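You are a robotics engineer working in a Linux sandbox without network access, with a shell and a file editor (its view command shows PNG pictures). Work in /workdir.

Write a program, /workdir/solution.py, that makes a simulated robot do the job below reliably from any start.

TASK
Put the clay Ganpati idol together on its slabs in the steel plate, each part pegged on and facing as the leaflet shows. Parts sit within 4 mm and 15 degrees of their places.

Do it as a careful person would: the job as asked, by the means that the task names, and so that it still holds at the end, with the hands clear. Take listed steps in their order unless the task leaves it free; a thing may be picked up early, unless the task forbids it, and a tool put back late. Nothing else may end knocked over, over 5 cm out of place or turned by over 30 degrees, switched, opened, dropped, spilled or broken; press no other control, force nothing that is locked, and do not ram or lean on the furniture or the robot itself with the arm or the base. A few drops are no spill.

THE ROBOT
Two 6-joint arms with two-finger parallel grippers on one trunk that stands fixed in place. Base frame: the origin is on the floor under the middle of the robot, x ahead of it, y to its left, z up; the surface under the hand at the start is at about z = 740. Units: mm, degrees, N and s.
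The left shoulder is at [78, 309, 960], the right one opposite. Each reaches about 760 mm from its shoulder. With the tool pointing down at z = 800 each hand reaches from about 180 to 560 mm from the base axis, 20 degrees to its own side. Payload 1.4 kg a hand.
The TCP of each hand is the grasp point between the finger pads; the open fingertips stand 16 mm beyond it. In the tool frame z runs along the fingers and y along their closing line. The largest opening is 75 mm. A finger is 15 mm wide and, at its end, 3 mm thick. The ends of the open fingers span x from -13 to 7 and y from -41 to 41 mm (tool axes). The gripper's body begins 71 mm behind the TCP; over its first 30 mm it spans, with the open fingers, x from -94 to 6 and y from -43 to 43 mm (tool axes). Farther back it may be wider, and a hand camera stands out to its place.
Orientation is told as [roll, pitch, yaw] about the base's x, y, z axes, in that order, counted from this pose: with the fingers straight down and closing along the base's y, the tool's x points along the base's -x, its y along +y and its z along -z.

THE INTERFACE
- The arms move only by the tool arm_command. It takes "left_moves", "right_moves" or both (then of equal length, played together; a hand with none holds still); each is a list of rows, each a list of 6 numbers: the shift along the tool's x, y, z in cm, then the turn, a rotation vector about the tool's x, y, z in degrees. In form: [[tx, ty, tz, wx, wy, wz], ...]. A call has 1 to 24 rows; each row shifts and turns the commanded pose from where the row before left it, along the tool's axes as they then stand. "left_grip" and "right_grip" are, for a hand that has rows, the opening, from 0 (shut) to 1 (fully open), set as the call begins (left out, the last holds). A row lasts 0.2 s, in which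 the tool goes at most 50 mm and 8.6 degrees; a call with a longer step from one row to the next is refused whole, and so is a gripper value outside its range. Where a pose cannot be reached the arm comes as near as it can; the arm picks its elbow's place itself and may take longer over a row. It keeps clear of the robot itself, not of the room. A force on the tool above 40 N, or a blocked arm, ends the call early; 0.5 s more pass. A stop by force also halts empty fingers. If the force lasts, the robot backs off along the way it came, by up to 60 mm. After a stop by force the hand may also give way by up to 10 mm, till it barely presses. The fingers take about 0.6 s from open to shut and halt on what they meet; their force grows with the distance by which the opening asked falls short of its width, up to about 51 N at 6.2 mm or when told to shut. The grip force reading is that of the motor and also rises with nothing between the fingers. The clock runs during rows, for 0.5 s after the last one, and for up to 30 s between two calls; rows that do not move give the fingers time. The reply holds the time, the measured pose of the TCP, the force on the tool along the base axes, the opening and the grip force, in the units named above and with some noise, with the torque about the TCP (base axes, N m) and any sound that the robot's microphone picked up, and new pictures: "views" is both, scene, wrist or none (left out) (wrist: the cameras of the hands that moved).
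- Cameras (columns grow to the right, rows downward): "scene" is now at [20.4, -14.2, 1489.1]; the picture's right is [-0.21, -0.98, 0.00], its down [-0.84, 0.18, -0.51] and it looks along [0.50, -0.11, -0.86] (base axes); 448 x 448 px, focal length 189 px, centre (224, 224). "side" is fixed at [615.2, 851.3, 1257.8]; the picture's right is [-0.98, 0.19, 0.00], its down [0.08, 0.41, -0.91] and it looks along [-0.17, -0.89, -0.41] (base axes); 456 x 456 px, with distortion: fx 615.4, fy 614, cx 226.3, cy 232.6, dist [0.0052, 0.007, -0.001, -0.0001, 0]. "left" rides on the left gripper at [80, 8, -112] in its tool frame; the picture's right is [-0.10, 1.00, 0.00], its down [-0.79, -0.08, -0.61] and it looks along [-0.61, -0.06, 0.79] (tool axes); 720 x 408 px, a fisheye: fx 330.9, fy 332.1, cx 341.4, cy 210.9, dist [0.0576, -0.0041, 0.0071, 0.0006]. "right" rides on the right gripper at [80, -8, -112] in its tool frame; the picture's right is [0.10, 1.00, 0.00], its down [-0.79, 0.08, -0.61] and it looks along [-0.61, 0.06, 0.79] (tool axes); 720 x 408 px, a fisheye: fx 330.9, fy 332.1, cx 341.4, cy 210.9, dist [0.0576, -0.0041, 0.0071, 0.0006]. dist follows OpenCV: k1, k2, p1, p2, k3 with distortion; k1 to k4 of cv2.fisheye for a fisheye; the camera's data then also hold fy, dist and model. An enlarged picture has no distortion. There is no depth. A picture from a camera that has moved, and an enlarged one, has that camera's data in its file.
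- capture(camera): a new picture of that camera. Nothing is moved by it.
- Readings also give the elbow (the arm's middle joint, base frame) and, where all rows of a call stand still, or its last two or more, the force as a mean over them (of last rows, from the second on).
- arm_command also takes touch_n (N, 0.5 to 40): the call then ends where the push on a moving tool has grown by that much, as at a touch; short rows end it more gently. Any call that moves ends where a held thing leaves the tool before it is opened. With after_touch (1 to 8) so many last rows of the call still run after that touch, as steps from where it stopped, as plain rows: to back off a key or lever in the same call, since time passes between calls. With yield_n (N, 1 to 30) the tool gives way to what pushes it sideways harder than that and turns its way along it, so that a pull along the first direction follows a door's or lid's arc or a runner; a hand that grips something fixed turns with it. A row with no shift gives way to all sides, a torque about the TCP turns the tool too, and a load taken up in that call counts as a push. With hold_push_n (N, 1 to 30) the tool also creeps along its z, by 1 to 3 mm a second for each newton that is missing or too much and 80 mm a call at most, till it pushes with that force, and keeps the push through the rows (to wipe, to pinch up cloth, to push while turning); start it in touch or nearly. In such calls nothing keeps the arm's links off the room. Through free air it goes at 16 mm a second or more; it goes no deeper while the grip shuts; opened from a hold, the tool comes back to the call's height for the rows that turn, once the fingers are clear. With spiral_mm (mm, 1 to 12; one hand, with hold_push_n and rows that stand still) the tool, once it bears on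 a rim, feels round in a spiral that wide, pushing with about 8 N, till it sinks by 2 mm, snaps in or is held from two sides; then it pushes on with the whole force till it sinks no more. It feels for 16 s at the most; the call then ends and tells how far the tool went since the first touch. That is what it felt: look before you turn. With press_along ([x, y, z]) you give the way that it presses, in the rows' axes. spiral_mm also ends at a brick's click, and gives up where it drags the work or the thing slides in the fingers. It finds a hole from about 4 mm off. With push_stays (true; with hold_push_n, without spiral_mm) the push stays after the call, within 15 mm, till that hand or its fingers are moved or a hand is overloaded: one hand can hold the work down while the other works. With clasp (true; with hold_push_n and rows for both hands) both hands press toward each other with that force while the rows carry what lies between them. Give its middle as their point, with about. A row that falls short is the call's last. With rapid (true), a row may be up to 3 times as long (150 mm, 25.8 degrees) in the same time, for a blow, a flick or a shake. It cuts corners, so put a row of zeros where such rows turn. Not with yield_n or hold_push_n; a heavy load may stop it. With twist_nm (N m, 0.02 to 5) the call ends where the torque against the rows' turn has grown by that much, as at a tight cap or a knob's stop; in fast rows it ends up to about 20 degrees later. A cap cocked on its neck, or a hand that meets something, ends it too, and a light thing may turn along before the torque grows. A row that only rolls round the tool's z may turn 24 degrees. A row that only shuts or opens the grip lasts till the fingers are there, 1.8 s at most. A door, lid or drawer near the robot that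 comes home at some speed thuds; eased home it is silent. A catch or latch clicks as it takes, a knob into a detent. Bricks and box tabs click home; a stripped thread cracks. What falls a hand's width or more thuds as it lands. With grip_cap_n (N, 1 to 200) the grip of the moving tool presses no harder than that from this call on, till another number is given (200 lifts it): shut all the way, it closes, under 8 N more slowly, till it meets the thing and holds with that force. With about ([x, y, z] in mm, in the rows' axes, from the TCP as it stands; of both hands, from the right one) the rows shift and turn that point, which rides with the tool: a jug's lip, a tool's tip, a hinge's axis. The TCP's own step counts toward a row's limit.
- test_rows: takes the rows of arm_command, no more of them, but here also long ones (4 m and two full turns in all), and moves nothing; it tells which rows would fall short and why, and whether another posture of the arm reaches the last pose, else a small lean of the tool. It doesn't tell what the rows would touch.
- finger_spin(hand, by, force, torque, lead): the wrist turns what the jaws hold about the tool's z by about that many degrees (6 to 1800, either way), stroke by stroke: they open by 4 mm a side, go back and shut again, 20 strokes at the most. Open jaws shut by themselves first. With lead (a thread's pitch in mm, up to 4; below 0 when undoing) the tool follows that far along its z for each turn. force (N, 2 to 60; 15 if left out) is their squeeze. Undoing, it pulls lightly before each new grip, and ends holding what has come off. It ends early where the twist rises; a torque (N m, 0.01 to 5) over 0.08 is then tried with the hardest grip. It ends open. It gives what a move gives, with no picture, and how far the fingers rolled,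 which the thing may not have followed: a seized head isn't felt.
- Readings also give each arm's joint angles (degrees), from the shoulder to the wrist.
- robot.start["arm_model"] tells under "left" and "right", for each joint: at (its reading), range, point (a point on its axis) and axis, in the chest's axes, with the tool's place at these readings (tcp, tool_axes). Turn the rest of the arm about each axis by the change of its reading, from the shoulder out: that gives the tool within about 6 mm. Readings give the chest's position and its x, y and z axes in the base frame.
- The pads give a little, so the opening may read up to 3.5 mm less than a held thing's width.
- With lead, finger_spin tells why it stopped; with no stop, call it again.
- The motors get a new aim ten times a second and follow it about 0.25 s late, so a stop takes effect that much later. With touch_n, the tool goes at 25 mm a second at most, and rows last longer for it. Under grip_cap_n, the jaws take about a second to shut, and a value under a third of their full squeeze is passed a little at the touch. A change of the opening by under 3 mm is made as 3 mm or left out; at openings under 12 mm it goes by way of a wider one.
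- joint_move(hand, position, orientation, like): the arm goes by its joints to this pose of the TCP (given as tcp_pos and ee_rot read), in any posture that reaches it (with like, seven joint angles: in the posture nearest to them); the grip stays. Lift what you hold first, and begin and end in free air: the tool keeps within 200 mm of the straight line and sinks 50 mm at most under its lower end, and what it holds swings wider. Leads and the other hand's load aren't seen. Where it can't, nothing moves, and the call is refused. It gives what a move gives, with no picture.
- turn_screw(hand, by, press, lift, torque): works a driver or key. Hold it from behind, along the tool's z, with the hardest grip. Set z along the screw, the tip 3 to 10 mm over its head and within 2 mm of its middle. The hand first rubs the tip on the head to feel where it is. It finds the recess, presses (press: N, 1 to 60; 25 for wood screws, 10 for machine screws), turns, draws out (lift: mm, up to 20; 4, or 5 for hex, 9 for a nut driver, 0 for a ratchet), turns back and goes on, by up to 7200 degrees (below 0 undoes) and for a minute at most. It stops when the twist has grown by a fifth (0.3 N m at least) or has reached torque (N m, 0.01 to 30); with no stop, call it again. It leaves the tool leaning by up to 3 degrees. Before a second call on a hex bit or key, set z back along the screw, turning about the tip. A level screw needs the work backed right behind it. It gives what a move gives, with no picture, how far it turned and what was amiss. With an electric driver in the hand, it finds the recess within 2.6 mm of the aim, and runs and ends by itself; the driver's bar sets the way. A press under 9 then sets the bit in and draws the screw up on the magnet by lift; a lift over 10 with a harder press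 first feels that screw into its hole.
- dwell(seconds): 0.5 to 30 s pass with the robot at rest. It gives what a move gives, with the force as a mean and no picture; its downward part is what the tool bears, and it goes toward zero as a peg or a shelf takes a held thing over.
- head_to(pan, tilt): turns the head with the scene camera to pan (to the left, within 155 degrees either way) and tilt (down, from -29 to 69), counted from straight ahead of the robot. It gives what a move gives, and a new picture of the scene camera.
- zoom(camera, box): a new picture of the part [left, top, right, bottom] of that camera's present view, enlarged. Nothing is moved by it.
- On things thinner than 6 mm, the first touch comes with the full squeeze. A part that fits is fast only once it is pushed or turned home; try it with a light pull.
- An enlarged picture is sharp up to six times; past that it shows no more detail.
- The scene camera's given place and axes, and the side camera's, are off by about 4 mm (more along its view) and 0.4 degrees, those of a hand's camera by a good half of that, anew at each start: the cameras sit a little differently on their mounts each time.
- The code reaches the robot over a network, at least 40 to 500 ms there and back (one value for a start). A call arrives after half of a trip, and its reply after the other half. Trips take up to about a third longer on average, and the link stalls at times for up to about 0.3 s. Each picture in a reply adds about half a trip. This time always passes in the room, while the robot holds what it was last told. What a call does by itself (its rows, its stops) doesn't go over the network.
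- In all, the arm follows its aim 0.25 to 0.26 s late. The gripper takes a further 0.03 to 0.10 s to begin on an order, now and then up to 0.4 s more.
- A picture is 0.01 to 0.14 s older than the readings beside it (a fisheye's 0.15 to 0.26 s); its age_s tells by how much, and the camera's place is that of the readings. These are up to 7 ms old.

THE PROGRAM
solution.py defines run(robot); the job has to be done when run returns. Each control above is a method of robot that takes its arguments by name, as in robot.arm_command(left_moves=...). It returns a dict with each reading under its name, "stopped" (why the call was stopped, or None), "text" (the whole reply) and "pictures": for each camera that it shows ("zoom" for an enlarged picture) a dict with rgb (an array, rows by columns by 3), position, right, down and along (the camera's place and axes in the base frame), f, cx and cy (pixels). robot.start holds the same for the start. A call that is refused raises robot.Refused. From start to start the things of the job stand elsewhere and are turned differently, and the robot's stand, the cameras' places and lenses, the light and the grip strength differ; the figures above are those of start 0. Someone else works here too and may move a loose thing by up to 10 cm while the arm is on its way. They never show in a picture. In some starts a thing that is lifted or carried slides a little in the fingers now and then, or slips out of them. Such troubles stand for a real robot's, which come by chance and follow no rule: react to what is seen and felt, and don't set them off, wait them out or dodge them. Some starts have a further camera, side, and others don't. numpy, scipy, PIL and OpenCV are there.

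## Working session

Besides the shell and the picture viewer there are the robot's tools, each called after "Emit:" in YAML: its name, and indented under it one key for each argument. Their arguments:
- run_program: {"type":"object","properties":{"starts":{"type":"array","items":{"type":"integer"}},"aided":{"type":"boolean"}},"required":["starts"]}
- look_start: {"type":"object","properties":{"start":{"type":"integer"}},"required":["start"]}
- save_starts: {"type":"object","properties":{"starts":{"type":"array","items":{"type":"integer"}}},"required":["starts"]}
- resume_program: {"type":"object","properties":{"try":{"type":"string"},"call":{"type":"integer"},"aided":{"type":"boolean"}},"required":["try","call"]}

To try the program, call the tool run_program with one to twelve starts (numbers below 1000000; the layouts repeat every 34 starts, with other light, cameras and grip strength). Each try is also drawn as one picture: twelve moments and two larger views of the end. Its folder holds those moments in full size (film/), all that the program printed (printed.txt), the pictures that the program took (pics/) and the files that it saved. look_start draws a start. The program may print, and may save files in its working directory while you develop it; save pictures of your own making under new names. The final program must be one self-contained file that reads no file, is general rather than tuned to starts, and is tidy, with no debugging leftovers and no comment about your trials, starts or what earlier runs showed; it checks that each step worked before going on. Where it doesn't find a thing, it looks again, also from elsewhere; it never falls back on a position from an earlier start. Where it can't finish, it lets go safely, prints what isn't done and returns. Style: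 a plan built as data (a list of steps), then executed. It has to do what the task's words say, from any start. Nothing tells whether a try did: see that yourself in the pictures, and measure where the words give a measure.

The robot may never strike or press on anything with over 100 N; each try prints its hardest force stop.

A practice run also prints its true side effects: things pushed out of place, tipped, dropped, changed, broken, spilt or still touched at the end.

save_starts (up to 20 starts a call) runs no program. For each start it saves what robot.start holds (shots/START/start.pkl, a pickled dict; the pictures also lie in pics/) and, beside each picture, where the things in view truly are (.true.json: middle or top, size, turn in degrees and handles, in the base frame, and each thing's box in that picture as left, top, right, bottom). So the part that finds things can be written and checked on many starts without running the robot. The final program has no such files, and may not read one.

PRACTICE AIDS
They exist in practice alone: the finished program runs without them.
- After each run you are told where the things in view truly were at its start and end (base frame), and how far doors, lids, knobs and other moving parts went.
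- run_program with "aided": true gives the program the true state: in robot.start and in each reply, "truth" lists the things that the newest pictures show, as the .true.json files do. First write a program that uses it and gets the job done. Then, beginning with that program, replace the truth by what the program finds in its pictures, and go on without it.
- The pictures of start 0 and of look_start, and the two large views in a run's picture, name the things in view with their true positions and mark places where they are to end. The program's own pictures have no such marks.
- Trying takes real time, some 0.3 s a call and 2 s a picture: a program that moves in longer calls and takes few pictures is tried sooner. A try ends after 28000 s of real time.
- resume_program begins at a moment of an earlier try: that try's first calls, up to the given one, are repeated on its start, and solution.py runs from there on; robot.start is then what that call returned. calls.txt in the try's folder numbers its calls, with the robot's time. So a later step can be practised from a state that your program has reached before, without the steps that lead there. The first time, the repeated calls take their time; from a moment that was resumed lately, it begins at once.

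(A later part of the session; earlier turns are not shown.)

```bash
cd /workdir && cat src/60_arm.py src/70_moving.py
```

```text
# ======================================================================== driving one arm

STILL = [0.0] * 6
FRICTION = np.array([0.19, 0.4, 0.26, 0.22, 0.25, 0.25])
SOFTNESS = np.array([0.46, 0.46, 0.4, 4.6, 4.0, 4.0])
CLAY_DENSITY = 1.8e-6
PARKED = np.array([100, -10, 105, 75, 0, 0.0])


def stations_along(poses, mm):
    """Poses, a row apart, that lead through the given ones at so many mm a row, easing in and out."""
    poses = np.array(poses)
    steps = inv(poses[:-1]) @ poses[1:]
    way = np.cumsum(np.r_[0, np.maximum(norm(steps[:, :3, 3]) / mm, norm(rotvec(steps[:, :3, :3])) / min(7.8, mm / 4))])
    for count in itertools.count(1):
        speeds = np.minimum(0.4 * np.minimum(np.arange(count) + 1, count - np.arange(count)), 1)
        if speeds.sum() >= way[-1]:
            places = np.interp(np.cumsum(speeds[:-1]) / speeds.sum() * way[-1], way, np.arange(len(poses)))
            return [*(between(poses[int(at)], poses[int(at) + 1], at % 1) for at in places), poses[-1]]


def rows_to(aim, stations):
    """The rows that lead from an aim through stations, rounded as the robot takes them, and the aim they end at."""
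    rows = []
    for station in stations:
        step = inv(aim) @ station
        rows.append(np.round(np.r_[step[:3, 3] / 10, rotvec(step[:3, :3])], 2))
        aim = aim @ pose(turn(rows[-1][3:]), 10 * rows[-1][:3])
    return [row.tolist() for row in rows], aim


class Arm:
    """One arm, moved in true joint angles and true poses.

    aim is the pose that its motors were last told, load the piece that it holds, told in the tool's axes."""

    def __init__(self, robot, hand):
        self.robot, self.hand = robot, hand
        self.lens = View.of(robot.start['pictures'][hand])
        self.aim, self.aim_known = read_pose(robot.start, hand), False
        self.model = ArmModel(hand, inv(self.aim) @ self.lens.T)
        self.other, self.load, self.barred = None, None, np.zeros((0, 6))
        self.note(robot.start)

    def note(self, reply):
        self.reply, self.motors = reply, ik(self.hand, read_pose(reply, self.hand))[0]
        self.gap = reply[self.hand + '_finger_gap']
        self.force = np.array(reply.get(self.hand + '_mean force', reply[self.hand + '_ft_force']))
        return reply

    @property
    def lag(self):
        return ik(self.hand, self.aim)[0] - self.motors

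    @property
    def posture(self):
        return self.motors + sag(self.hand, self.motors) + backlash(self.lag)

    @property
    def q(self):
        return self.posture + self.model.zeros

    @property
    def tool(self):
        return self.model.tool(self.q)

    @property
    def held(self):
        return Piece(self.load.kind, self.tool @ self.load.T)

    def solve(self, T):
        """True joint angles for tool poses, and their margin from the limits and from postures that were refused."""
        q, margin = self.model.solve(T)
        return q, np.minimum(margin, norm(q[..., None, :] - self.barred).min(-1, initial=100) - 8)

    def leeway(self, q, gap, obstacles, fine=True, load=None):
        """How far the fingers and a load keep from obstacles; gaps count the less the farther up the arm they lie."""
        links, fingers = self.model.links(q), finger_balls(gap, fine)
        if load:
            fingers = np.r_[fingers, carried(load.T, balls_round(load.solid, load.radius / 40 if fine else 6))]
        return np.min([clearance(obstacles, carried(links[6], fingers), ROOMY),
                       clearance(obstacles, carried(links[6], wrist_balls(fine)), 2 * ROOMY + 5) / 2 - 2.2,
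                       clearance(obstacles, link_balls(links), 3 * ROOMY + 6) / 3 - 2], 0)

    def allowed(self, q):
        """Whether the hand keeps off the robot's body and its own upper arm."""
        links = self.model.links(q)
        hand = carried(links[6], np.r_[finger_balls(60, False), wrist_balls(False)])
        upper_arm = limb(apply(inv(links[1]), hand[..., :3]), (0, 0, 0, 38), (0, 0, 264, 38))
        return (np.minimum(robot_body(hand[..., :3]), upper_arm) > hand[..., 3]).all(-1)

    def obstacles(self, T=None):
        """What the other arm has to keep clear of, as this one stands or with its tool at T; the load comes last."""
        links = self.model.links(self.q if T is None else self.model.solve(T)[0])
        return [Balls(np.r_[link_balls(links), carried(links[6], WRIST_MOTORS)] + [0, 0, 0, 20]),
                *hand_bodies(links[6], self.gap),
                *([Piece(self.load.kind, links[6] @ self.load.T)] if self.load else [])]

    def call(self, rows, grip=None, **options):
        if grip is not None:
            options[self.hand + '_grip'] = float(np.clip(grip / 75, 0, 1))
        return self.note(self.robot.arm_command(**{self.hand + '_moves': rows}, **options))

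    def wait(self, rows=3, **options):
        return self.call([STILL] * rows, **options)

    def recover_aim(self):
        """After a stop the robot keeps an aim of its own; telling it the pose that it has makes the aim known."""
        if not self.aim_known:
            reply = self.wait(1)
            try:
                self.note(self.robot.joint_move(hand=self.hand, position=reply[self.hand + '_tcp_pos'],
                                                orientation=reply[self.hand + '_ee_rot']))
            except self.robot.Refused:
                return
            self.aim, self.aim_known = read_pose(reply, self.hand), True

    def send(self, aims, mm=40, test=False):
        """Leads the motors' aim through the poses; a stop on the way is a trouble."""
        stations = stations_along([self.aim, *aims], mm)
        for first in range(0, len(stations), 24):
            rows, aim = rows_to(self.aim, stations[first:first + 24])
            if test:
                self.test(rows, stations[first:first + 24])
            reply = self.call(rows)
            if reply['stopped'] or 'out of reach' in reply['text']:
                self.aim, self.aim_known = fk(self.hand, self.motors), False
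                if reply['stopped']:
                    self.wait(6, grip=0 if self.load else None)
                    raise Upset(f'the {self.hand} arm {reply["stopped"]}')
                raise OutOfReach(f'the {self.hand} arm fell short')
            self.aim = aim

    def test(self, rows, stations):
        """Raises OutOfReach, and bars that posture from now on, if one of the rows would fall short."""
        text = self.robot.test_rows(**{self.hand + '_moves': rows})['text']
        if 'every row is in reach' not in text:
            number = re.search(r'row (\d+)', text)
            motors = ik(self.hand, stations[min(int(number[1]), len(rows)) - 1 if number else -1])[0]
            self.barred = np.r_[self.barred, [motors + sag(self.hand, motors) + self.model.zeros]]
            raise OutOfReach(f'the {self.hand} arm cannot go that way')

    def aim_for(self, q, lead=0.0):
        """The aim that brings the arm to true joint angles, although its soft joints give way to a load."""
        motors = self.model.motors(q) + lead
        if self.load:
            weight = 6, apply(self.load.T, self.load.solid.centroid), CLAY_DENSITY * self.load.solid.volume
            motors -= SOFTNESS * gravity(self.hand, motors, [weight])
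        return fk(self.hand, np.clip(motors, LIMITS[:, 0] + 0.4, LIMITS[:, 1] - 0.4))

    def follow(self, path, mm):
        """Goes through true joint angles (n, 6)."""
        self.send(self.aim_for(np.asarray(path)), mm, test=True)

    def steer(self, T, mm=14, since=None, bias=0.0):
        """A straight step to a true pose. The aim leads each joint that is to move by what its friction takes."""
        q = self.model.solve(T)[0]
        lead = FRICTION * np.tanh(3 * (q - (self.q if since is None else since)) / FRICTION)
        self.send([self.aim_for(q, lead + bias)], mm)

    def creep(self, goal, way, step, within=np.inf, guided=0.0, give=3.5, point=0 * Z, feel=()):
        """Goes along a line to a goal in short steps, till it trails by give; tells how far short of it the tool is.

        A point of the tool gets within so many mm of its line before the goal, or before a last stretch on which
        something guides it. Held up at the mouth of that stretch, it tries the sideways shifts in feel."""
        def on_line(short):
            return shifted(goal, -short * way)

        told, bias, waits, feel = (goal - self.tool)[:3, 3] @ way, np.zeros(6), 0, list(feel)
        for count in range(70):
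            off = apply(goal, point) - apply(self.tool, point)
            left, aside = off @ way, norm(np.cross(off, way))
            keep('creep', left, aside, left - told, self.force)  # dev
            free = left > guided - 3.5 or not guided
            linger = free and left < guided + 1 and aside > within and waits < 6
            if left - told > give:
                if free and feel:
                    self.steer(shifted(on_line(told), feel.pop(0)), 1.5, None, bias)
                    continue
                self.steer(shifted(self.tool, 0.5 * way), 2, self.model.solve(shifted(self.tool, 0.5 * way))[0])
                break
            if left < 0.7 and not linger:
                break
            if count and free:
                bias += 0.2 * (self.model.solve(on_line(left))[0] - self.q)
            since = None if free else self.model.solve(on_line(told))[0]
            waits += linger
            told -= 0 if linger else min(step, left - guided if left > guided + 1 else left)
            self.steer(on_line(told), max(step / 2, 1), since, bias)
        return left

    def settle(self):
        """Waits till the arm is at rest."""
        for _ in range(4):
            before = self.tool
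            self.wait(2)
            if norm((self.tool - before)[:3, 3]) < 0.6:
                break

    def look(self, centre, radius, scale=None):
        """An enlarged picture of a ball round a point, at so many pixels a mm if that is given."""
        view = enlarge(self.robot, self.hand, self.lens.at(self.tool @ self.model.mount), centre, radius)
        self.motors = ik(self.hand, view.T @ inv(self.model.nominal_mount))[0]
        view = view.at(self.tool @ self.model.mount)
        view.hand = self.hand
        view.hidden_by = hand_bodies(self.tool, self.gap)[1:] + hand_bodies(self.other.tool, self.other.gap)
        return view.facing(centre, radius, scale) if scale else view


def enlarge(robot, camera, lens, centre, radius):
    height, width = lens.rgb.shape[:2]
    uv = lens.project(centre)
    half = int(np.clip(radius * lens.scale(centre), width / 12, height / 2))
    left, top = (int(np.clip(middle - half, 0, size - 2 * half)) for middle, size in zip(uv, (width, height)))
    return View.of(robot.zoom(camera=camera, box=[left, top, left + 2 * half, top + 2 * half])['pictures']['zoom'])
# ======================================================================== moving both arms about the room

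OVERHEAD = TABLE + 75
OPEN = 75.0


def lowest(tools, load=None):
    """The height of the lowest point of a hand and its load."""
    balls = np.r_[finger_balls(OPEN, False), wrist_balls(False)]
    if load:
        balls = np.r_[balls, carried(load.T, balls_round(load.solid, 6))]
    return (tools[..., 2, :3] @ balls[:, :3].T - balls[:, 3]).min(-1) + tools[..., 2, 3]


class Rig:
    """Both arms and their ways through the room. doubt is by how much the room and the hands may yet be off."""

    def __init__(self, robot):
        self.robot, self.arms, self.doubt = robot, [Arm(robot, hand) for hand in HANDS], 0
        self.arms[0].other, self.arms[1].other = self.arms[::-1]
        self.room = Room(pose(p=(470, 0, TABLE)), [], [Box.standing((650, 0), (1000, 3000), 0, TABLE + 175)])

    def obstacles(self, arm):
        return [Padded(thing, self.doubt) for thing in self.room.obstacles() + arm.other.obstacles()]

    def way(self, arm, goal):
        """The corners of a way to joint angles. Only near its ends may it come low or close to things."""
        def free(q):
            links = arm.model.links(q)
            same, margin = arm.solve(links[6])
            apart = links[6][:, None, :3, 3] - tools[:, :3, 3]
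            near_end = norm((q[:, None] - ends) * EFFORT).min(1) < 6
            good = (norm(same - q) < 1) & (near_end | (margin > least_margin) & arm.allowed(q))
            good &= norm((links[4][:, :3, 3] - SHOULDER[arm.hand])[:, :2]) > 90
            good &= lowest(links[6], arm.load) > np.minimum((lows + 0.6 * norm(apart[..., :2])).min(1), OVERHEAD)
            if arm.load:
                good &= near_end | self.room.on_table(links[6][:, :3, 3])
            need, doubtful = np.minimum((gaps + 0.15 * norm(apart)).min(1), 9), np.flatnonzero(good)
            for fine in (False, True):
                doubtful = doubtful[arm.leeway(q[doubtful], arm.gap, obstacles, fine, arm.load) < need[doubtful]]
            good[doubtful] = False
            return good

        obstacles, ends = self.obstacles(arm), np.array([arm.q, goal])
        tools = arm.model.tool(ends)
        gaps, lows = arm.leeway(ends, arm.gap, obstacles, True, arm.load) - 0.3, lowest(tools, arm.load) - 3
        least_margin = min(2.5, arm.solve(tools)[1].min() - 0.2)
        raised = [arm.solve(np.array([shifted(backed(tool, back), up * Z) for back, up in
                                      ((0, 50), (50, 0), (0, 140), (50, 50), (110, 60), (50, 140))])) for tool in tools]
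        return find_path(*ends, free, [q[margin > 3] for q, margin in raised])

    def travel(self, arm, goal, opening=None, right_of_way=True):
        """Takes an arm to joint angles, with its fingers no wider on the way than they are to be there."""
        if opening is not None and opening < arm.gap - 2:
            arm.wait(1, grip=opening)
        for _ in range(4):
            arm.recover_aim()
            corners = self.way(arm, goal)
            if corners is None:
                if not (right_of_way and self.step_aside(arm.other)):
                    break
                continue
            try:
                for start, end in zip(corners, corners[1:]):
                    arm.follow(joint_line(start, end), 30 if arm.load else 42)
            except OutOfReach:
                continue
            if opening is not None and opening > arm.gap + 2:
                arm.wait(1, grip=opening)
            return
        arm.barred = np.r_[arm.barred, [goal]]
        raise OutOfReach(f'the {arm.hand} arm finds no way')

    def step_aside(self, arm):
        """Parks an arm if it is empty and not parked yet; tells whether it did."""
        if arm.load or abs(arm.q[0]) > 90:
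            return False
        self.travel(arm, PARKED * [SIDE[arm.hand], 1, 1, 1, 1, 1], right_of_way=False)
        return True

    def stand_off(self, arm, tool, piece, gap):
        """How far behind a pose the fingers are clear of the piece that they hold there, as far as there is room."""
        deepest = apply(inv(tool) @ piece.T, piece.solid.points)[:, 2].min()
        backs = np.linspace(STAND_OFF, max(30 - deepest, STAND_OFF), 5)
        q, margin = arm.solve(backed(tool, backs[1:]))
        good = (margin > 2) & arm.allowed(q) & (arm.leeway(q, gap, self.room.obstacles(piece)) > 2)
        return backs[np.argmin(np.r_[good, False])]

    def approach(self, arm, tool, away, opening=None):
        """Brings a tool to a shift away from a pose, with the other arm out of the way from there on."""
        q = arm.solve(np.array([shifted(tool, away), tool, backed(tool, STAND_OFF)]))[0]
        if arm.leeway(q, OPEN, arm.other.obstacles(), False, arm.load).min() < ROOMY - 1:
            self.step_aside(arm.other)
        self.travel(arm, q[0], opening)

    def vantages(self, arm, points, ranges, elevations, dislike, unseen=(), keep_off=(), floor=OVERHEAD):
        """Joint angles from which an arm's camera has points in sight, the best first. Unseen pieces hide nothing."""
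        count = 12000
        ways = bearing(RANDOM.uniform(0, 360, count), RANDOM.uniform(*elevations, count))
        distances = RANDOM.uniform(*ranges, count)
        eyes = points.mean(0) + ways * distances[:, None]
        axes = frame(-ways, RANDOM.normal(size=ways.shape)) @ rot(X, -RANDOM.uniform(10, 18, count))
        tools = pose(axes, eyes) @ inv(arm.model.mount)
        q, margin = arm.solve(tools)
        costs = dislike(ways, q) + distances / 100 + norm((q - arm.q) * EFFORT) / 80
        good = np.flatnonzero(margin > 4)
        good, obstacles, free = good[lowest(tools[good]) > floor], [*self.obstacles(arm), *keep_off], []
        for batch in np.array_split(good[np.argsort(costs[good])], 1 + len(good) // 300):
            if len(free) < 80:
                free += list(batch[arm.allowed(q[batch]) & (arm.leeway(q[batch], OPEN, obstacles, False) > 8)])
        good = np.array(free[:150], int)
        sights = points[:, None] + (eyes[good, None] - points)[:, :, None] * np.geomspace(0.03, 0.9, 20)[:, None]
        hiding = [*self.room.furniture, *self.room.pieces(*unseen), *arm.other.obstacles()[:4], *keep_off]
        hidden = clearance(hiding, np.pad(sights, [(0, 0)] * 3 + [(0, 1)]), 2) < 0.5
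        return q[good[np.argsort(costs[good] + 8 * hidden.mean(1))]]

    def visit(self, arm, postures):
        """Takes an arm to the first of some postures that it can get to, and lets it come to rest."""
        for q in postures[:4]:
            try:
                self.travel(arm, q, OPEN)
            except OutOfReach:
                continue
            arm.settle()
            return
        raise OutOfReach(f'the {arm.hand} camera cannot get there')
```

```bash
cd /workdir && cat src/54_grasps.py
```

```text
# ======================================================================== ways to hold a part

STAND_OFF = 50.0
TO_TAKE, TO_LEAVE = 12.0, 7.0
PINCH, HALO_DISC = np.array([1.0, 0, 6]), np.array([0, 0.4, 27.6])
ON_THE_PAD = np.array([[1, 0, 1], [1, 0, 7], [1, 0, 11], [1, 0, 13.5], [5, 0, 12]])
FINGER_CORNERS = np.array([[7, 2, 16, 0], [-4, 2, 16, 0], [7, 22, -55, 0], [-47, 13, -29, 0], [-90, 20, -55, 0.0]])
WRIST_CORES = np.array([[-80, 30, -74, 14], [-80, -30, -74, 14], [-8, 30, -74, 14], [-8, -30, -74, 14], [87, 0, -121.5, 14],
                        *WRIST_MOTORS])


@functools.cache
def pinches(kind):
    """Pairs of spots on a part's skin that flat pads can squeeze, with the line of each squeeze and its cost."""
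    solid = kind.solid
    random = np.random.default_rng(0)
    starts, normals = np.split(random.choice(np.c_[solid.points, solid.normals], 16000), 2, 1)
    lines = normals + random.normal(0, 0.1, normals.shape)
    lines[abs(lines[:, 2]) < 0.12, 2] = 0
    lines = unit(lines)
    ends = starts - 2 * lines
    for _ in range(24):
        ends += solid.distance(ends)[:, None] * lines
    across = bearing(*np.meshgrid(np.arange(0, 180, 6), np.arange(-75, 76, 15))).reshape(-1, 3)
    upper = starts[starts[:, 2] > starts[:, 2].min() + 5]
    extremes = np.array([upper[[(upper @ line).argmax(), (upper @ line).argmin()]] for line in across])
    skews = np.r_[angle(normals, lines) + angle(solid.slope(ends), -lines), 1.5 * angle(extremes[:, 0] - extremes[:, 1], across)]
    spots, lines = np.r_[np.stack([starts, ends], 1), extremes][skews < 28], np.r_[lines, across][skews < 28]
    skews = skews[skews < 28]
    middles, widths = spots.mean(1), np.einsum('ij,ij->i', spots[:, 0] - spots[:, 1], lines)
    ring = 2.2 * bearing(np.arange(0, 360, 45), 0) @ np.swapaxes(frame(lines, [1, 0.3, 0.2]), 1, 2)
    sharp = solid.distance(spots[:, :, None] + ring[:, None]).max(2)
    lever = abs(np.einsum('ij,ij->i', kind.hole - middles, np.cross(lines, kind.way_in)))
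    costs = ((skews / 12) ** 2 + (norm(np.cross(solid.centroid - middles, lines)) / (6 + solid.radius / 3)) ** 2
             + (lever / 14) ** 2 + 2 * np.minimum(sharp.max(1), 1) ** 2)
    good = (widths > 4) & (widths < 63) & (sharp.min(1) < 1)
    return spots[good], lines[good], widths[good], costs[good]


def spread_pinches(kind, up):
    """The best pinch of each neighbourhood; those come first that are level as the part lies or as it will stand."""
    spots, lines, widths, costs = pinches(kind)
    turns, middles = rot(Z, np.arange(kind.alike) * 360 / kind.alike), spots.mean(1)
    ranks = np.where(costs < 10, costs + np.minimum(12 * abs(lines @ np.c_[Z, up]).min(1), 2.5), np.inf)
    while np.isfinite(ranks.min()):
        k = ranks.argmin()
        yield spots[k], lines[k], widths[k], costs[k]
        for R in turns:
            near = norm(middles - R @ middles[k]) < 2 + kind.solid.radius / (4 if abs(lines[k, 2]) > 0.8 or kind is HALO else 8)
            ranks[near & (abs(lines @ R @ lines[k]) > 0.96)] = np.inf


def on_the_pad(x, z):
    return (x < 5.5) & (z < 14.5) & (z - x < 18)


def grasps_of(kind, up):
    """Poses of a part in the tool's axes in which the fingers can take it, with the width and the cost of each.

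    up is the way up in the part's axes as it lies."""
    swing, flip = (a.ravel() for a in np.meshgrid(np.arange(0, 360, 12), [0, 180]))
    in_tool = pose((rot(Z, flip) @ rot(Y, swing))[:, None], ON_THE_PAD).reshape(-1, 4, 4)
    skin, found = thinned(kind.solid.points, 2500), []
    for spots, line, width, cost in spread_pinches(kind, up):
        to_pinch = inv(pose(frame(line, -up if abs(line @ up) < 0.9 else up[[1, 2, 0]])[:, [1, 2, 0]], spots.mean(0)))
        points, (x, _, z) = apply(to_pinch, skin), apply(in_tool @ to_pinch, spots).T
        fits = on_the_pad(x, z).all(0)
        edges = (z.max(0) / 10) ** 4 + (np.maximum(x.max(0), 0) / 4.4) ** 4
        fits &= WRIST.solid.distance(apply(in_tool, points[:150])).min(1) > 9
        points = apply(in_tool, points[abs(points[:, 1]) > width / 2 - 1][:300])
        for spare, least in ((3, 0.5), (TO_TAKE, 2.5)):
            fits &= FINGER.solid.distance(mirror(points, Y) - Y * (width + spare) / 2).min(1, initial=9) > least
        found += [(G @ to_pinch, width, cost + edge) for G, edge in zip(in_tool[fits], edges[fits])]
    return found


def slipperiness(piece, grasps, widths):
    """What it costs that a part is apt to turn or slip in grasps.

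    The heavy halo needs the pads well inside its disc; pinched askew, it turns the board that it is pegged on."""
    if piece.kind is not HALO:
        return (widths < 6.5) * (0 if piece.kind is EAR else 5 if piece.kind is TRUNK else 25)
    x, _, z = (apply(inv(grasps), PINCH) - HALO_DISC).T
    sound = (abs(grasps[:, 1, 1]) > 0.95) & (np.hypot(x, z) < 42)
    skew = np.degrees(np.arccos(np.minimum(abs(grasps[:, 1, 1]), 1)))
    return np.where(sound, (x / 15) ** 2 + (skew / 4) ** 2, 25 if piece.T[2, 2] < 0.75 else 200)


def squared(kind, grasp):
    """A part's pose in the tool's axes once the pads have shut on it: the halo's flat faces turn into them."""
    if kind is not HALO or abs(grasp[1, 1]) < 0.95:
        return grasp
    grasp = turned(grasp, np.degrees(np.cross(grasp[:3, 1] * np.sign(grasp[1, 1]), Y)), PINCH)
    return shifted(grasp, -apply(grasp, HALO_DISC)[1] * Y)


def alike_poses(kind, T, most=ROUND):
    """The poses (alike, ..., 4, 4) in which a part looks as it does at T."""
    count = min(kind.alike, most)
    return np.array([T @ pose(rot(Z, 360 * k / count)) for k in range(count)])


def backed(tools, distance):
    return tools @ pose(p=-np.multiply.outer(distance, Z))


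def crowding(gaps):
    """What it costs to come so near to something with the fingers."""
    return np.where(gaps > 0.3, 9 / (np.clip(gaps, 0, 8) + 1) - 1, np.inf)


class Visits:
    """What it costs an arm to take or leave a part with its tool at each pose of a table; a column's rows are choices.

    The empty hand comes or goes along its fingers, opened by spare; the loaded one by lift. Costs are first told by
    reach and posture alone; check() adds what the nearness of obstacles costs, which may be undercut by grace.
    Postures cost more that leave the joints less than slack to make up for a part that turns in the fingers."""

    def __init__(self, arm, tools, widths, costs, spare, lift, obstacles, grace=0.0, slack=0.0):
        self.arm, self.tools, self.spare, self.lift, self.obstacles = arm, tools, spare, lift, obstacles
        self.widths, self.grace = np.broadcast_to(widths, tools.shape[:2]), grace
        self.cost, self.checked = np.full(tools.shape[:2], np.inf), np.zeros(tools.shape[:2], bool)
        near = (norm(tools[..., :3, 3] - SHOULDER[arm.hand]) < 780) & (tools[..., 2, 3] - 100 * tools[..., 2, 2] > TABLE)
        for cells in np.array_split(np.argwhere(near), 1 + near.sum() // 4000):
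            T = tools[tuple(cells.T)]
            q, margin = arm.solve(np.array([T, shifted(T, lift), backed(T, STAND_OFF)]))
            cells, T, elbow, margin = (a[margin.min(0) > 2.5] for a in (cells, T, q[0, :, 2], margin.min(0)))
            corners = FINGER_CORNERS + np.multiply.outer(self.widths[tuple(cells.T)] + spare, [[0, 0.5, 0, 0]])
            clear = np.min([clearance(obstacles, carried(T, balls), 1)
                            for balls in (corners, corners * [1, -1, 1, 1], WRIST_CORES)], 0) > 0.9 - grace
            posture = 9 / np.maximum(margin, 1) + np.maximum(slack - margin, 0) + (angle(T[:, :3, 2], -Z) / 60) ** 2 + 3 * T[:, 2, 1] ** 2
            self.cost[tuple(cells.T)] = np.where(clear, posture + (np.maximum(70 - elbow, 0) / 20) ** 2, np.inf)
        self.cost += costs

    def check(self, rows, columns):
        new = ~self.checked[rows, columns] & np.isfinite(self.cost[rows, columns])
        self.checked[rows, columns] = True
        rows, columns = rows[new], columns[new]
        for spare, back, lift in ((1, 0, 0), (0, 0, 0), (1, 18, 0), (0, 0, 0.4), (1, STAND_OFF, 0), (0, 0, 1)):
            q = self.arm.solve(shifted(backed(self.tools[rows, columns], back), lift * self.lift))[0]
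            gaps = self.arm.leeway(q, self.widths[rows, columns] + spare * self.spare, self.obstacles)
            self.cost[rows, columns] += np.where(self.arm.allowed(q), crowding(gaps + self.grace) / 4, np.inf)
            clear = np.isfinite(self.cost[rows, columns])
            rows, columns = rows[clear], columns[clear]

    def best(self, column):
        return self.tools[self.cost[:, column].argmin(), column]


def cheapest(visits, count=1, costs=0.0):
    """The columns that cost least for all visits together, and their costs."""
    for _ in range(40):
        total = costs + sum(visit.cost.min(0) for visit in visits)
        order = np.argsort(total)[:np.isfinite(total).sum()]
        known = np.all([visit.checked[visit.cost[:, order].argmin(0), order] for visit in visits], 0)
        if known[:count].all():
            break
        for visit in visits:
            rows = np.argsort(visit.cost[:, order[~known][:32]], 0)[:1 + 32 // (~known).sum()]
            visit.check(rows.ravel(), np.resize(order[~known][:32], rows.size))
    return order[known][:count], total[order[known][:count]]


def resemble(grasps, grasp):
    return ((np.einsum('ijk,jk', grasps[:, :3, :3], grasp[:3, :3]) > 2.9)
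            & (norm(inv(grasps)[:, :3, 3] - inv(grasp)[:3, 3]) < 10))


def varied(visits, grasps, costs, count):
    """The cheapest of the grasps for a visit, leaving out those that are much like a cheaper one; and their costs."""
    costs, chosen, totals = costs.copy(), [], []
    while len(chosen) < count and len((batch := cheapest([visits], 30, costs))[0]):
        for k, total in zip(*batch):
            if np.isfinite(costs[k]):
                chosen, totals = chosen + [k], totals + [total]
                costs[resemble(grasps, grasps[k])] = np.inf
    return np.array(chosen, int), np.array(totals)


def squeezed(solid, skin, grasp):
    """A grasp centred on what lies between the fingers, with its width and cost. skin holds points and their normals.

    The flat faces of the halo turn into the pads when they are pinched askew."""
    points = apply(grasp, skin[:, :3])
    covered = np.flatnonzero(on_the_pad(points[:, 0], points[:, 2]))
    if len(covered) < 20 or WRIST.solid.distance(points[:150]).min() < 9:
        return grasp, 0.0, np.inf
    ends = covered[np.argsort(points[covered, 1])][[[0, 1, 2, 3], [-1, -2, -3, -4]]]
    spots, normals = points[ends].mean(1), skin[ends, 3:].mean(1) @ grasp[:3, :3].T
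    line = spots[1] - spots[0]
    if solid is HALO.solid and abs(grasp[1, 1]) > 0.95:
        line = grasp[:3, 1] * line[1] / grasp[1, 1]
    skew = max(angle([-normals[0], normals[1], Y], line).max(), angle(normals[1] - normals[0], Y))
    lever = norm(np.cross(points.mean(0) - spots.mean(0), unit(line))) / (6 + solid.radius / 3)
    cost = 6 + (skew / 9) ** 2 + lever ** 2 + 30 * (skew > 25) + 100 * (not 4 < line[1] < 63)
    return shifted(grasp, -spots[:, 1].mean() * Y), line[1], cost


def makeshift_grasps(arm, piece, usual, lift, obstacles):
    """Like grasps_of, for a part that is hard to get at: poses that the arm can take are tried, and the best varied.

    The first ones are the usual grasps set askew, and poses that point away from the shoulder."""
    solid, outward, count = piece.solid, piece.centre - SHOULDER[arm.hand], 40000
    spread = RANDOM.choice([0.3, 1], count)
    axes = (rot(Z, np.degrees(np.arctan2(outward[1], outward[0])) + spread * RANDOM.laplace(0, 40, count))
            @ rot(Y, spread * RANDOM.triangular(-43, 0, 52, count) - 52) @ DOWN @ rot(Z, RANDOM.laplace(0, 20, count)))
    tools = RANDOM.permutation(np.r_[
        pose(axes, apply(piece.T, RANDOM.choice(solid.points, count)) - axes @ [3, 0, 12]),
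        RANDOM.choice(alike_poses(piece.kind, piece.T), count) @ inv(RANDOM.choice(usual, count))
        @ nudge(RANDOM.normal(0, (10, 6, 10, 2, 1, 3), (count, 6)))])
    skin, found = thinned(np.c_[solid.points, solid.normals], 3000), []
    for _ in range(4):
        tools = tools[np.isfinite(Visits(arm, tools[None], 0, 0, 0, lift, obstacles).cost[0])][:800]
        if not len(tools):
            break
        grasps, widths, costs = map(np.array, zip(*(squeezed(solid, skin, grasp) for grasp in inv(tools) @ piece.T)))
        totals = costs + slipperiness(piece, grasps, widths)
        visits = Visits(arm, piece.T @ inv(grasps)[None], widths, totals, TO_TAKE, lift, obstacles)
        best = np.argsort(visits.cost[0])[:120]
        visits.check(0 * best, best)
        found += [(grasps[k], widths[k], costs[k]) for k in best if visits.cost[0, k] < np.inf]
        parents = tools[np.argsort(np.minimum(visits.cost[0] + 20 * ~visits.checked[0], totals + 40))[:40]]
        tools = RANDOM.choice(parents, 6000) @ nudge(RANDOM.normal(0, (3, 2, 4, 2, 1, 2), (6000, 6)))
    return found
```

```bash
cd /workdir && cat src/62_routes.py src/74_handling.py
```

```text
# ======================================================================== how a part gets to its place

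LIFT = 45 * Z
EASY = 7.0


@dataclass
class Route:
    """What to do with a part held in one of some grasps: 'seat' it, 'rest' it or 'pass' it on, with the tool at a pose.

    To pass it, the other hand takes it in the grasp given by onward, at a width."""
    cost: float
    grasp: int
    action: str
    tool: np.ndarray
    onward: np.ndarray = None
    width: float = 0.0


def seat_choices(kind, seat):
    """The poses (n, 1, 4, 4) in which a part can go onto its peg, and their costs.

    The halo stands farthest off; it may lean forward till it is let go."""
    if kind is HALO:
        leans = np.array([[0], [1.5], [3]])
        return seat @ pose(rot(X, leans), kind.hole) @ pose(p=np.negative(kind.hole)), 3 * leans
    seats = alike_poses(kind, seat)[:, None]
    return seats, np.minimum(angle(seats[..., :3, 1], seat[:3, 1]) / 4, 5) * (kind is BELLY)


class Planner:
    """Weighs the ways to bring a piece to the seat of a step: at once, by way of the table, or from hand to hand.

    The grasps that were tried before cost more, and so does a change of grasp with each of them.
    If daring, it also weighs grasps that are apt to slip. With keep_off, the piece is only to be put aside, clear of
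    those bodies."""

    def __init__(self, arms, room, step, piece, tried, daring=False, keep_off=None):
        self.arms, self.room, self.piece, self.kind, self.keep_off = arms, room, piece, step.kind, keep_off
        self.step, self.lift = step, LIFT[2] * room.way_out(piece)
        self.lying, self.obstacles, self.finals = room.resting(piece), room.obstacles(piece), {}
        self.detour, self.daring = 2.0 + 2 * len(tried), daring
        self.grasps, self.widths, self.costs = self.ways_to_hold(self.obstacles)
        for grasp in tried:
            self.costs += 4 * np.any([resemble(self.grasps, alike) for alike in alike_poses(step.kind, grasp)], 0)
        self.seats, self.seat_costs = seat_choices(step.kind, room.seat(step))
        self.way_out = -(step.length + 25) * room.seat(step)[:3, :3] @ step.kind.way_in
        self.placings = {arm: Visits(arm, self.seats @ inv(self.grasps), self.widths, self.seat_costs, TO_LEAVE,
                                     self.way_out, self.obstacles, slack=11) for arm in arms}

    def ways_to_hold(self, obstacles):
        """The piece's poses in the tool's axes, the widths there, and their costs."""
        piece, arm = Piece(self.kind, self.lying), min(self.arms, key=lambda arm: norm(self.piece.centre - SHOULDER[arm.hand]))
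        grasps, widths, costs = map(np.array, zip(*grasps_of(self.kind, self.piece.T[2, :3])))
        sound = slipperiness(piece, grasps, widths) < 100
        found = [*zip(grasps[sound], widths[sound], costs[sound]),
                 *makeshift_grasps(arm, piece, grasps[sound], self.lift, obstacles)]
        grasps, widths, costs = map(np.array, zip(*found))
        costs = np.where(costs < (70 if self.daring else 30), costs + slipperiness(piece, grasps, widths), np.inf)
        return grasps[costs < 100], widths[costs < 100], costs[costs < 100]

    def picks(self, arm, grasps, widths, obstacles):
        tools = alike_poses(self.kind, self.lying)[:, None] @ inv(grasps)
        return Visits(arm, tools, widths, 0, TO_TAKE, self.lift, obstacles)

    def final_grasps(self, arm):
        if arm not in self.finals:
            self.finals[arm] = varied(self.placings[arm], self.grasps, self.costs, 70)
        return self.finals[arm]

    def first_grasp(self):
        """The arm that is to take the piece where it lies, the piece's pose in its tool and the width there, or None."""
        picks = {arm: self.picks(arm, self.grasps, self.widths, self.obstacles) for arm in self.arms}
        options = [(cost, arm, grasp) for arm in self.arms if self.keep_off is None
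                   for grasp, cost in zip(*cheapest([picks[arm], self.placings[arm]], 1, self.costs))]
        log('direct', [(round(cost, 1), arm.hand) for cost, arm, _ in options])  # dev
        if min((cost for cost, _, _ in options), default=np.inf) > EASY + self.detour:
            for arm in self.arms:
                chosen, costs = varied(picks[arm], self.grasps, self.costs, 70)
                routes = self.detours(arm, self.grasps[chosen], self.widths[chosen], costs) if len(chosen) else []
                options += [(route.cost, arm, chosen[route.grasp]) for route in routes]
                log('detours', arm.hand, len(chosen), [(round(route.cost, 1), route.action) for route in routes])  # dev
        if options:
            _, arm, grasp = min(options, key=lambda option: option[0])
            return arm, inv(picks[arm].best(grasp)) @ self.lying, self.widths[grasp]
        return None

    def hindrance(self):
        """The loose part that keeps the hands from this piece, and the bodies of the arm that would take it; or None."""
        near = [other for other in self.room.loose if 0 < norm(other.centre - self.piece.centre) < 280]
        obstacles = self.room.obstacles(self.piece, *near)
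        grasps, widths, costs = self.ways_to_hold(obstacles)
        for arm in self.arms:
            picks, options = self.picks(arm, grasps, widths, obstacles), []
            for grasp, cost in zip(*cheapest([picks], 20, costs)):
                q = arm.solve(backed(picks.best(grasp), np.array([0, 18, STAND_OFF])))[0]
                blocking = [other for other in near if arm.leeway(q, widths[grasp] + TO_TAKE, [other]).min() < 1]
                if blocking:
                    options.append((cost + 10 * len(blocking), blocking[0], arm.obstacles(picks.best(grasp))))
            if options:
                return min(options, key=lambda option: option[0])[1:]
        return None

    def onward(self, arm):
        """The best route for the piece as the arm holds it. If that is not known for sure, it has to be set down."""
        G, width = arm.load.T[None], np.array([arm.gap + 1.5])
        placing = Visits(arm, self.seats @ inv(G), width, self.seat_costs, TO_LEAVE, self.way_out, self.obstacles, 1.5)
        routes = [Route(cost, 0, 'seat', placing.best(0)) for cost in cheapest([placing])[1] if self.keep_off is None]
        if not arm.load.sure:
            routes = list(self.by_table(arm, G, width, np.zeros(1), 1.5))
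        elif not routes or routes[0].cost > EASY + self.detour:
            routes += self.detours(arm, G, width, np.zeros(1), 1.5)
        log('onward', [(round(route.cost, 1), route.action) for route in routes])  # dev
        return min(routes, key=lambda route: route.cost, default=None)

    def detours(self, arm, grasps, widths, costs, grace=0.0):
        routes = list(self.by_table(arm, grasps, widths, costs, grace))
        return routes + list(self.by_hand(arm, grasps, widths, costs, grace) if self.keep_off is None else [])

    def rests(self):
        """Poses in which the piece can be left at the free spots: upright, or as it lay."""
        solid, boards, yaws = self.kind.solid, self.room.boards, rot(Z, np.arange(0, 360, 30))
        axes = [] if self.kind is TRUNK else list(yaws[:max(12 // self.kind.alike, 1)])
        if self.lying[2, 2] < 0.75 or self.kind is TRUNK:
            axes += list(yaws @ self.lying[:3, :3])
        rests = np.reshape([set_down(self.kind, pose(R, spot - R @ solid.centre), boards)
                            for spot in self.room.free_spots(self.piece, self.keep_off or []) for R in axes], (-1, 4, 4))
        balls = carried(rests, balls_round(solid, 6))
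        standing = [*self.room.furniture, self.room.rim, *self.room.pieces(self.piece), *(self.keep_off or [])]
        return rests[(clearance(standing, balls) > 8) & (np.ptp(level_at(boards, balls[..., :3]), axis=1) == 0)]

    def by_table(self, arm, grasps, widths, costs, grace):
        """Routes to a rest from which an arm can seat the piece, and at a high cost one to any rest."""
        def visits(arm, grasps, widths, costs, turns):
            tools = turns[:, None] @ inv(grasps)[:, None]
            return Visits(arm, tools.reshape(-1, len(rests), 4, 4), np.tile(widths, len(turns))[:, None],
                          np.tile(costs, len(turns))[:, None], TO_TAKE, LIFT, self.obstacles, grace)

        rests = self.rests()
        if len(rests):
            upright, turns = rests[:, 2, 2] > 0.99, alike_poses(self.kind, rests, 12)
            leave = visits(arm, grasps, widths, costs, np.where(upright[:, None, None], turns, rests))
            ring = rests[:, None, :3, 3] + 55 * bearing(np.arange(0, 360, 30), 0)
            cramped = (np.ptp(level_at(self.room.boards, ring), axis=1) > 0) | self.room.in_plate(ring).any(1)
            base = self.detour + 1.5 * cramped + (6 + 4 * cramped) * (upright & (self.kind in (EAR, HALO)))
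            options = [cheapest([leave], 1, base + 30 + abs(rests[:, 1, 3]) / 50)]
            for taker in self.arms:
                chosen, onward = (a[:240 // (2 + len(turns))] for a in self.final_grasps(taker))
                if len(chosen):
                    options.append(cheapest([leave, visits(taker, self.grasps[chosen], self.widths[chosen], onward, turns)],
                                            1, base))
            for columns, totals in options:
                for k, cost in zip(columns, totals):
                    yield Route(cost, leave.cost[:, k].argmin() % len(grasps), 'rest', leave.best(k))

    def by_hand(self, giver, grasps, widths, costs, grace):
        chosen, onward = self.final_grasps(giver.other)
        others, other_widths = self.grasps[chosen], self.widths[chosen]
        total = self.detour + 2 + costs[:, None] + onward
        total[angle(grasps[:, None, 2, :3], others[:, 2, :3]) < 70] = np.inf
        taker = np.concatenate([carried(inv(others), balls) for balls in
                                (finger_balls(other_widths), finger_balls(other_widths + TO_TAKE), wrist_balls(False))], 1)
        for row, G, width in zip(total, grasps, widths):
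            apart = np.flatnonzero(np.isfinite(row))
            gaps = clearance(hand_bodies(inv(G), width) + hand_bodies(inv(G), width + TO_TAKE)[1:], taker[apart], 10)
            row[apart] += crowding(gaps - 2 + grace)
        for _ in range(12):
            if not np.isfinite(total).any():
                break
            i, j = np.unravel_index(total.argmin(), total.shape)
            for cost, tool in self.meetings(giver, grasps[i], others[j]):
                yield Route(total[i, j] + cost, i, 'pass', tool, others[j], other_widths[j])
                return
            total[np.outer(angle(grasps[:, 2, :3], grasps[i, 2, :3]) < 20, angle(others[:, 2, :3], others[j, 2, :3]) < 20)] = np.inf

    def meetings(self, giver, grasp, other):
        """Poses of the giver's tool at which the other hand can take the piece, with their costs; the best first."""
        places = RANDOM.uniform((self.room.base[0, 3] - 140, -200, 850), (520, 220, 960), (5000, 3))
        poses = pose(Rotation.random(len(places), RANDOM).as_matrix(), places)
        tools = {giver: poses @ inv(grasp), giver.other: poses @ inv(other)}
        margin = np.min([arm.solve(backed(T, back))[1] for arm, T in tools.items() for back in (0, STAND_OFF)], 0)
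        costs = 12 / np.maximum(margin, 1) + self.room.in_plate(places, 20) + (places[:, 2] - 850) / 200
        for k in np.argsort(costs + 100 * (margin < 6))[:min((margin >= 6).sum(), 25)]:
            postures = {arm: arm.solve(backed(T[k], np.array([0, STAND_OFF])))[0] for arm, T in tools.items()}
            if all(arm.allowed(q).all() and arm.leeway(q, 50, self.obstacles + arm.other.obstacles(tools[arm.other][k])[:1],
                                                       False).min() > 8 for arm, q in postures.items()):
                yield costs[k], tools[giver][k]
# ======================================================================== taking, leaving and passing parts

GRIP, FIRM_GRIP = 20, 48
SLIPS = [(0 * Y, 7), (0 * Y, 18), *((sign * swing, 9) for swing in (14 * Y, 30 * Y, 15 * Z, 15 * X, 50 * Y, 75 * Y)
                                    for sign in (1, -1))]


class Handler:
    """Takes parts and lets them go."""

    def __init__(self, rig, scout):
        self.rig, self.scout = rig, scout

    @property
    def room(self):
        return self.rig.room

    def sight(self, arm, piece, earlier, reach, needed=True):
        """Fits a piece anew to a picture from where the arm stands; earlier views tell how deep it lies in that."""
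        arm.settle()
        views = close_ups(piece, [*earlier, arm.look(piece.centre, 1.15 * piece.radius + 22)])
        hiding = [*self.room.pieces(piece), *(post for post in self.room.furniture if 5 < post.half[0] < 15)]
        drift = loosely(np.eye(4), piece.centre, 0.5, reach / 2.5)
        chain = (*drift, *loosely(piece.T, piece.centre, 2, 1))
        shots = [Shot(view, () if view is views[-1] else (*drift, *loosely(view.T, piece.centre, 0, 0.7)),
                      {piece: (piece.solid, chain)}, hiding) for view in views]
        slide(shots[-1:], drift[1], reach)
        fit(shots)
        share = agreement(shots[-1:], piece)[0]
        log('sighted', round(share, 2), (end_of(chain) - piece.T)[:3, 3], rotvec((end_of(chain) @ inv(piece.T))[:3, :3]))  # dev
        keep('sight', shots)  # dev
        if share < 0.45:
            if needed:
                raise Trouble('it is not where it was seen')
            return earlier
        piece.T = end_of(chain)
        return [shot.view for shot in shots]

    def grasp(self, arm, piece, grasp, width, views):
        """Shuts the fingers on a piece, so that it lies at grasp in the tool's axes."""
        goal, opening = piece.T @ inv(grasp), width + TO_TAKE
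        self.rig.approach(arm, goal, -self.rig.stand_off(arm, goal, piece, opening) * goal[:3, 2], opening)
        start = arm.tool
        try:
            for back, step, reach in ((18, 11, 7), (0, 5, 3)):
                views = self.sight(arm, piece, views, reach, needed=not arm.other.load)
                goal = piece.T @ inv(grasp)
                if arm.creep(backed(goal, back), goal[:3, 2], step, 1.0 + back / 10, give=5) > 3.5:
                    raise Trouble('the fingers met something on their way')
            arm.wait(3, grip=0, grip_cap_n=GRIP)
            arm.wait(2)
            log('gripped', round(width, 1), arm.gap, arm.reply[arm.hand + '_finger_force'], (arm.tool - goal)[:3, 3])  # dev
            if not (6 if piece.kind is HALO else max(width - 8, 1.5)) < arm.gap < width + 4:
                arm.wait(1, grip=opening)
                raise Trouble('the fingers did not close on it as they should')
        except Trouble:
            self.withdraw(arm, -arm.tool[:3, 2], (arm.tool - start)[:3, 3] @ arm.tool[:3, 2])
            raise
        held = inv(arm.tool) @ piece.T
        arm.load = Piece(piece.kind, squared(piece.kind, shifted(held, (grasp - held)[1, 3] * Y)))
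        arm.load.sure = True
        if piece.kind is HALO:
            arm.wait(2, grip=0, grip_cap_n=FIRM_GRIP)

    def withdraw(self, arm, way, distance, careful=14):
        """Moves the tool straight off, gently at first."""
        tool = arm.tool
        for _ in range(2):
            arm.recover_aim()
            try:
                arm.creep(shifted(tool, min(careful, distance) * way), way, 3.5, give=8)
                if distance > careful:
                    arm.steer(shifted(tool, distance * way))
                return
            except OutOfReach:
                self.rig.step_aside(arm.other)

    def pick(self, arm, piece, grasp, width, views):
        way = self.room.way_out(piece)
        if views[-1].hand != arm.hand:
            views = self.sight_from_afar(arm, piece, views)
        self.grasp(arm, piece, grasp, width, views)
        self.room.loose.remove(piece)
        pegged = self.room.pegged(piece)
        if pegged and piece.kind is HALO:
            self.room.turn_board(piece.centre, 0.8 * rotvec((arm.held.T @ inv(piece.T))[:3, :3])[2])
        self.withdraw(arm, way, LIFT[2], 18 if pegged else 8)
        if self.see_load(arm) > 6:
            arm.load.sure = False

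    def sight_from_afar(self, arm, piece, views):
        """Brings a piece that the other arm's camera has seen into this arm's reckoning."""
        self.scout.take_vantage(arm, piece.centre, [piece], views)
        return self.sight(arm, piece, views, 12)

    def see_load(self, arm):
        """Finds how the load lies between the fingers; tells by how many mm it has slid.

        The halo's disc is seen edge-on, which tells nothing."""
        arm.settle()
        if arm.gap < 1.5:
            raise Trouble('it has slipped out of the fingers')
        load, tool, fits = arm.load, arm.tool, []
        if load.kind is HALO and abs(load.T[1, 1]) > 0.95:
            return 0.0
        view = close_ups(arm.held, [arm.look(arm.held.centre, 1.15 * load.radius + 22)])[0]
        for swing, reach in SLIPS:
            chain = (tool, *loosely(turned(load.T, swing, PINCH), PINCH, (4, 9, 4), (reach / 2.3, 1, reach / 2.3)))
            shots = [Shot(view, (), {load: (load.solid, chain)})]
            slide(shots, chain[2], (reach, 0, reach))
            fit(shots, (4, 3, 2, 1.3, 0.9))
            found, length = agreement(shots, load)
            share = found * min(length / 40, 1)
            fits.append((share - 0.14 * bool(fits) - norm(swing) / 600, share, length, inv(tool) @ end_of(chain), shots))
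            if fits[-1][0] > 0.76:
                break
        _, share, length, T, shots = max(fits, key=lambda entry: entry[0])
        log('load', len(fits), round(share, 2), (T - load.T)[:3, 3], rotvec((T @ inv(load.T))[:3, :3]), arm.gap)  # dev
        keep('load', shots)  # dev
        if share < 0.4:
            load.sure = length < 40
            return 0.0 if load.sure else np.inf
        slid = norm(apply(T, load.solid.points) - apply(load.T, load.solid.points)).mean()
        load.T, load.sure = T, True
        return slid

    def release(self, arm):
        """Opens the fingers as wide as suits what stands round them; gives the piece as they leave it."""
        piece, openings = arm.held, np.clip(arm.gap + 1.5 + np.array([TO_LEAVE, 10, 14, 19]), 12.5, OPEN)
        q = arm.solve(backed(arm.tool, np.array([0, 6, 14, 24, 36])))[0]
        obstacles = [piece, *self.room.obstacles(), *arm.other.obstacles()[1:4]]
        gaps = [np.minimum(arm.leeway(q, opening, obstacles), 5).sum() for opening in openings]
        arm.load, piece.share, piece.sure = None, 0.9, True
        arm.wait(2, grip=openings[np.argmax(gaps)])
        return piece

    def back_off(self, arm, piece):
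        self.withdraw(arm, -arm.tool[:3, 2], self.rig.stand_off(arm, arm.tool, piece, arm.gap))

    def put_down(self, arm, tool):
        rest = tool @ arm.load.T
        self.rig.approach(arm, tool, LIFT)
        self.see_load(arm)
        tool = rest @ inv(arm.load.T)
        arm.steer(shifted(tool, 14 * Z))
        depth = 5 if arm.load.sure else 15
        left = arm.creep(shifted(tool, -depth * Z), -Z, 2, guided=depth + 8, give=4) - depth
        log('put down', left)  # dev
        if left > 11 and arm.load.sure:
            self.room.furniture.insert(0, Box.standing(arm.held.centre[:2], (30, 30), 0, TABLE + 25))
            self.withdraw(arm, Z, LIFT[2] - left)
            raise Trouble('something lies where it was to rest')
        piece = self.release(arm)
        piece.T = set_down(piece.kind, piece.T, self.room.levels)
        self.room.loose.append(piece)
        self.back_off(arm, piece)

    def hand_over(self, giver, tool, grasp, width):
        taker = giver.other
        self.rig.step_aside(taker)
        self.rig.travel(giver, giver.solve(tool)[0])
        self.see_load(giver)
        piece = giver.held
        views = self.sight_from_afar(taker, piece, [giver.look(piece.centre, 1.15 * piece.radius + 22)])
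        self.grasp(taker, piece, grasp, width, views)
        self.back_off(giver, self.release(giver))
        self.see_load(taker)
```

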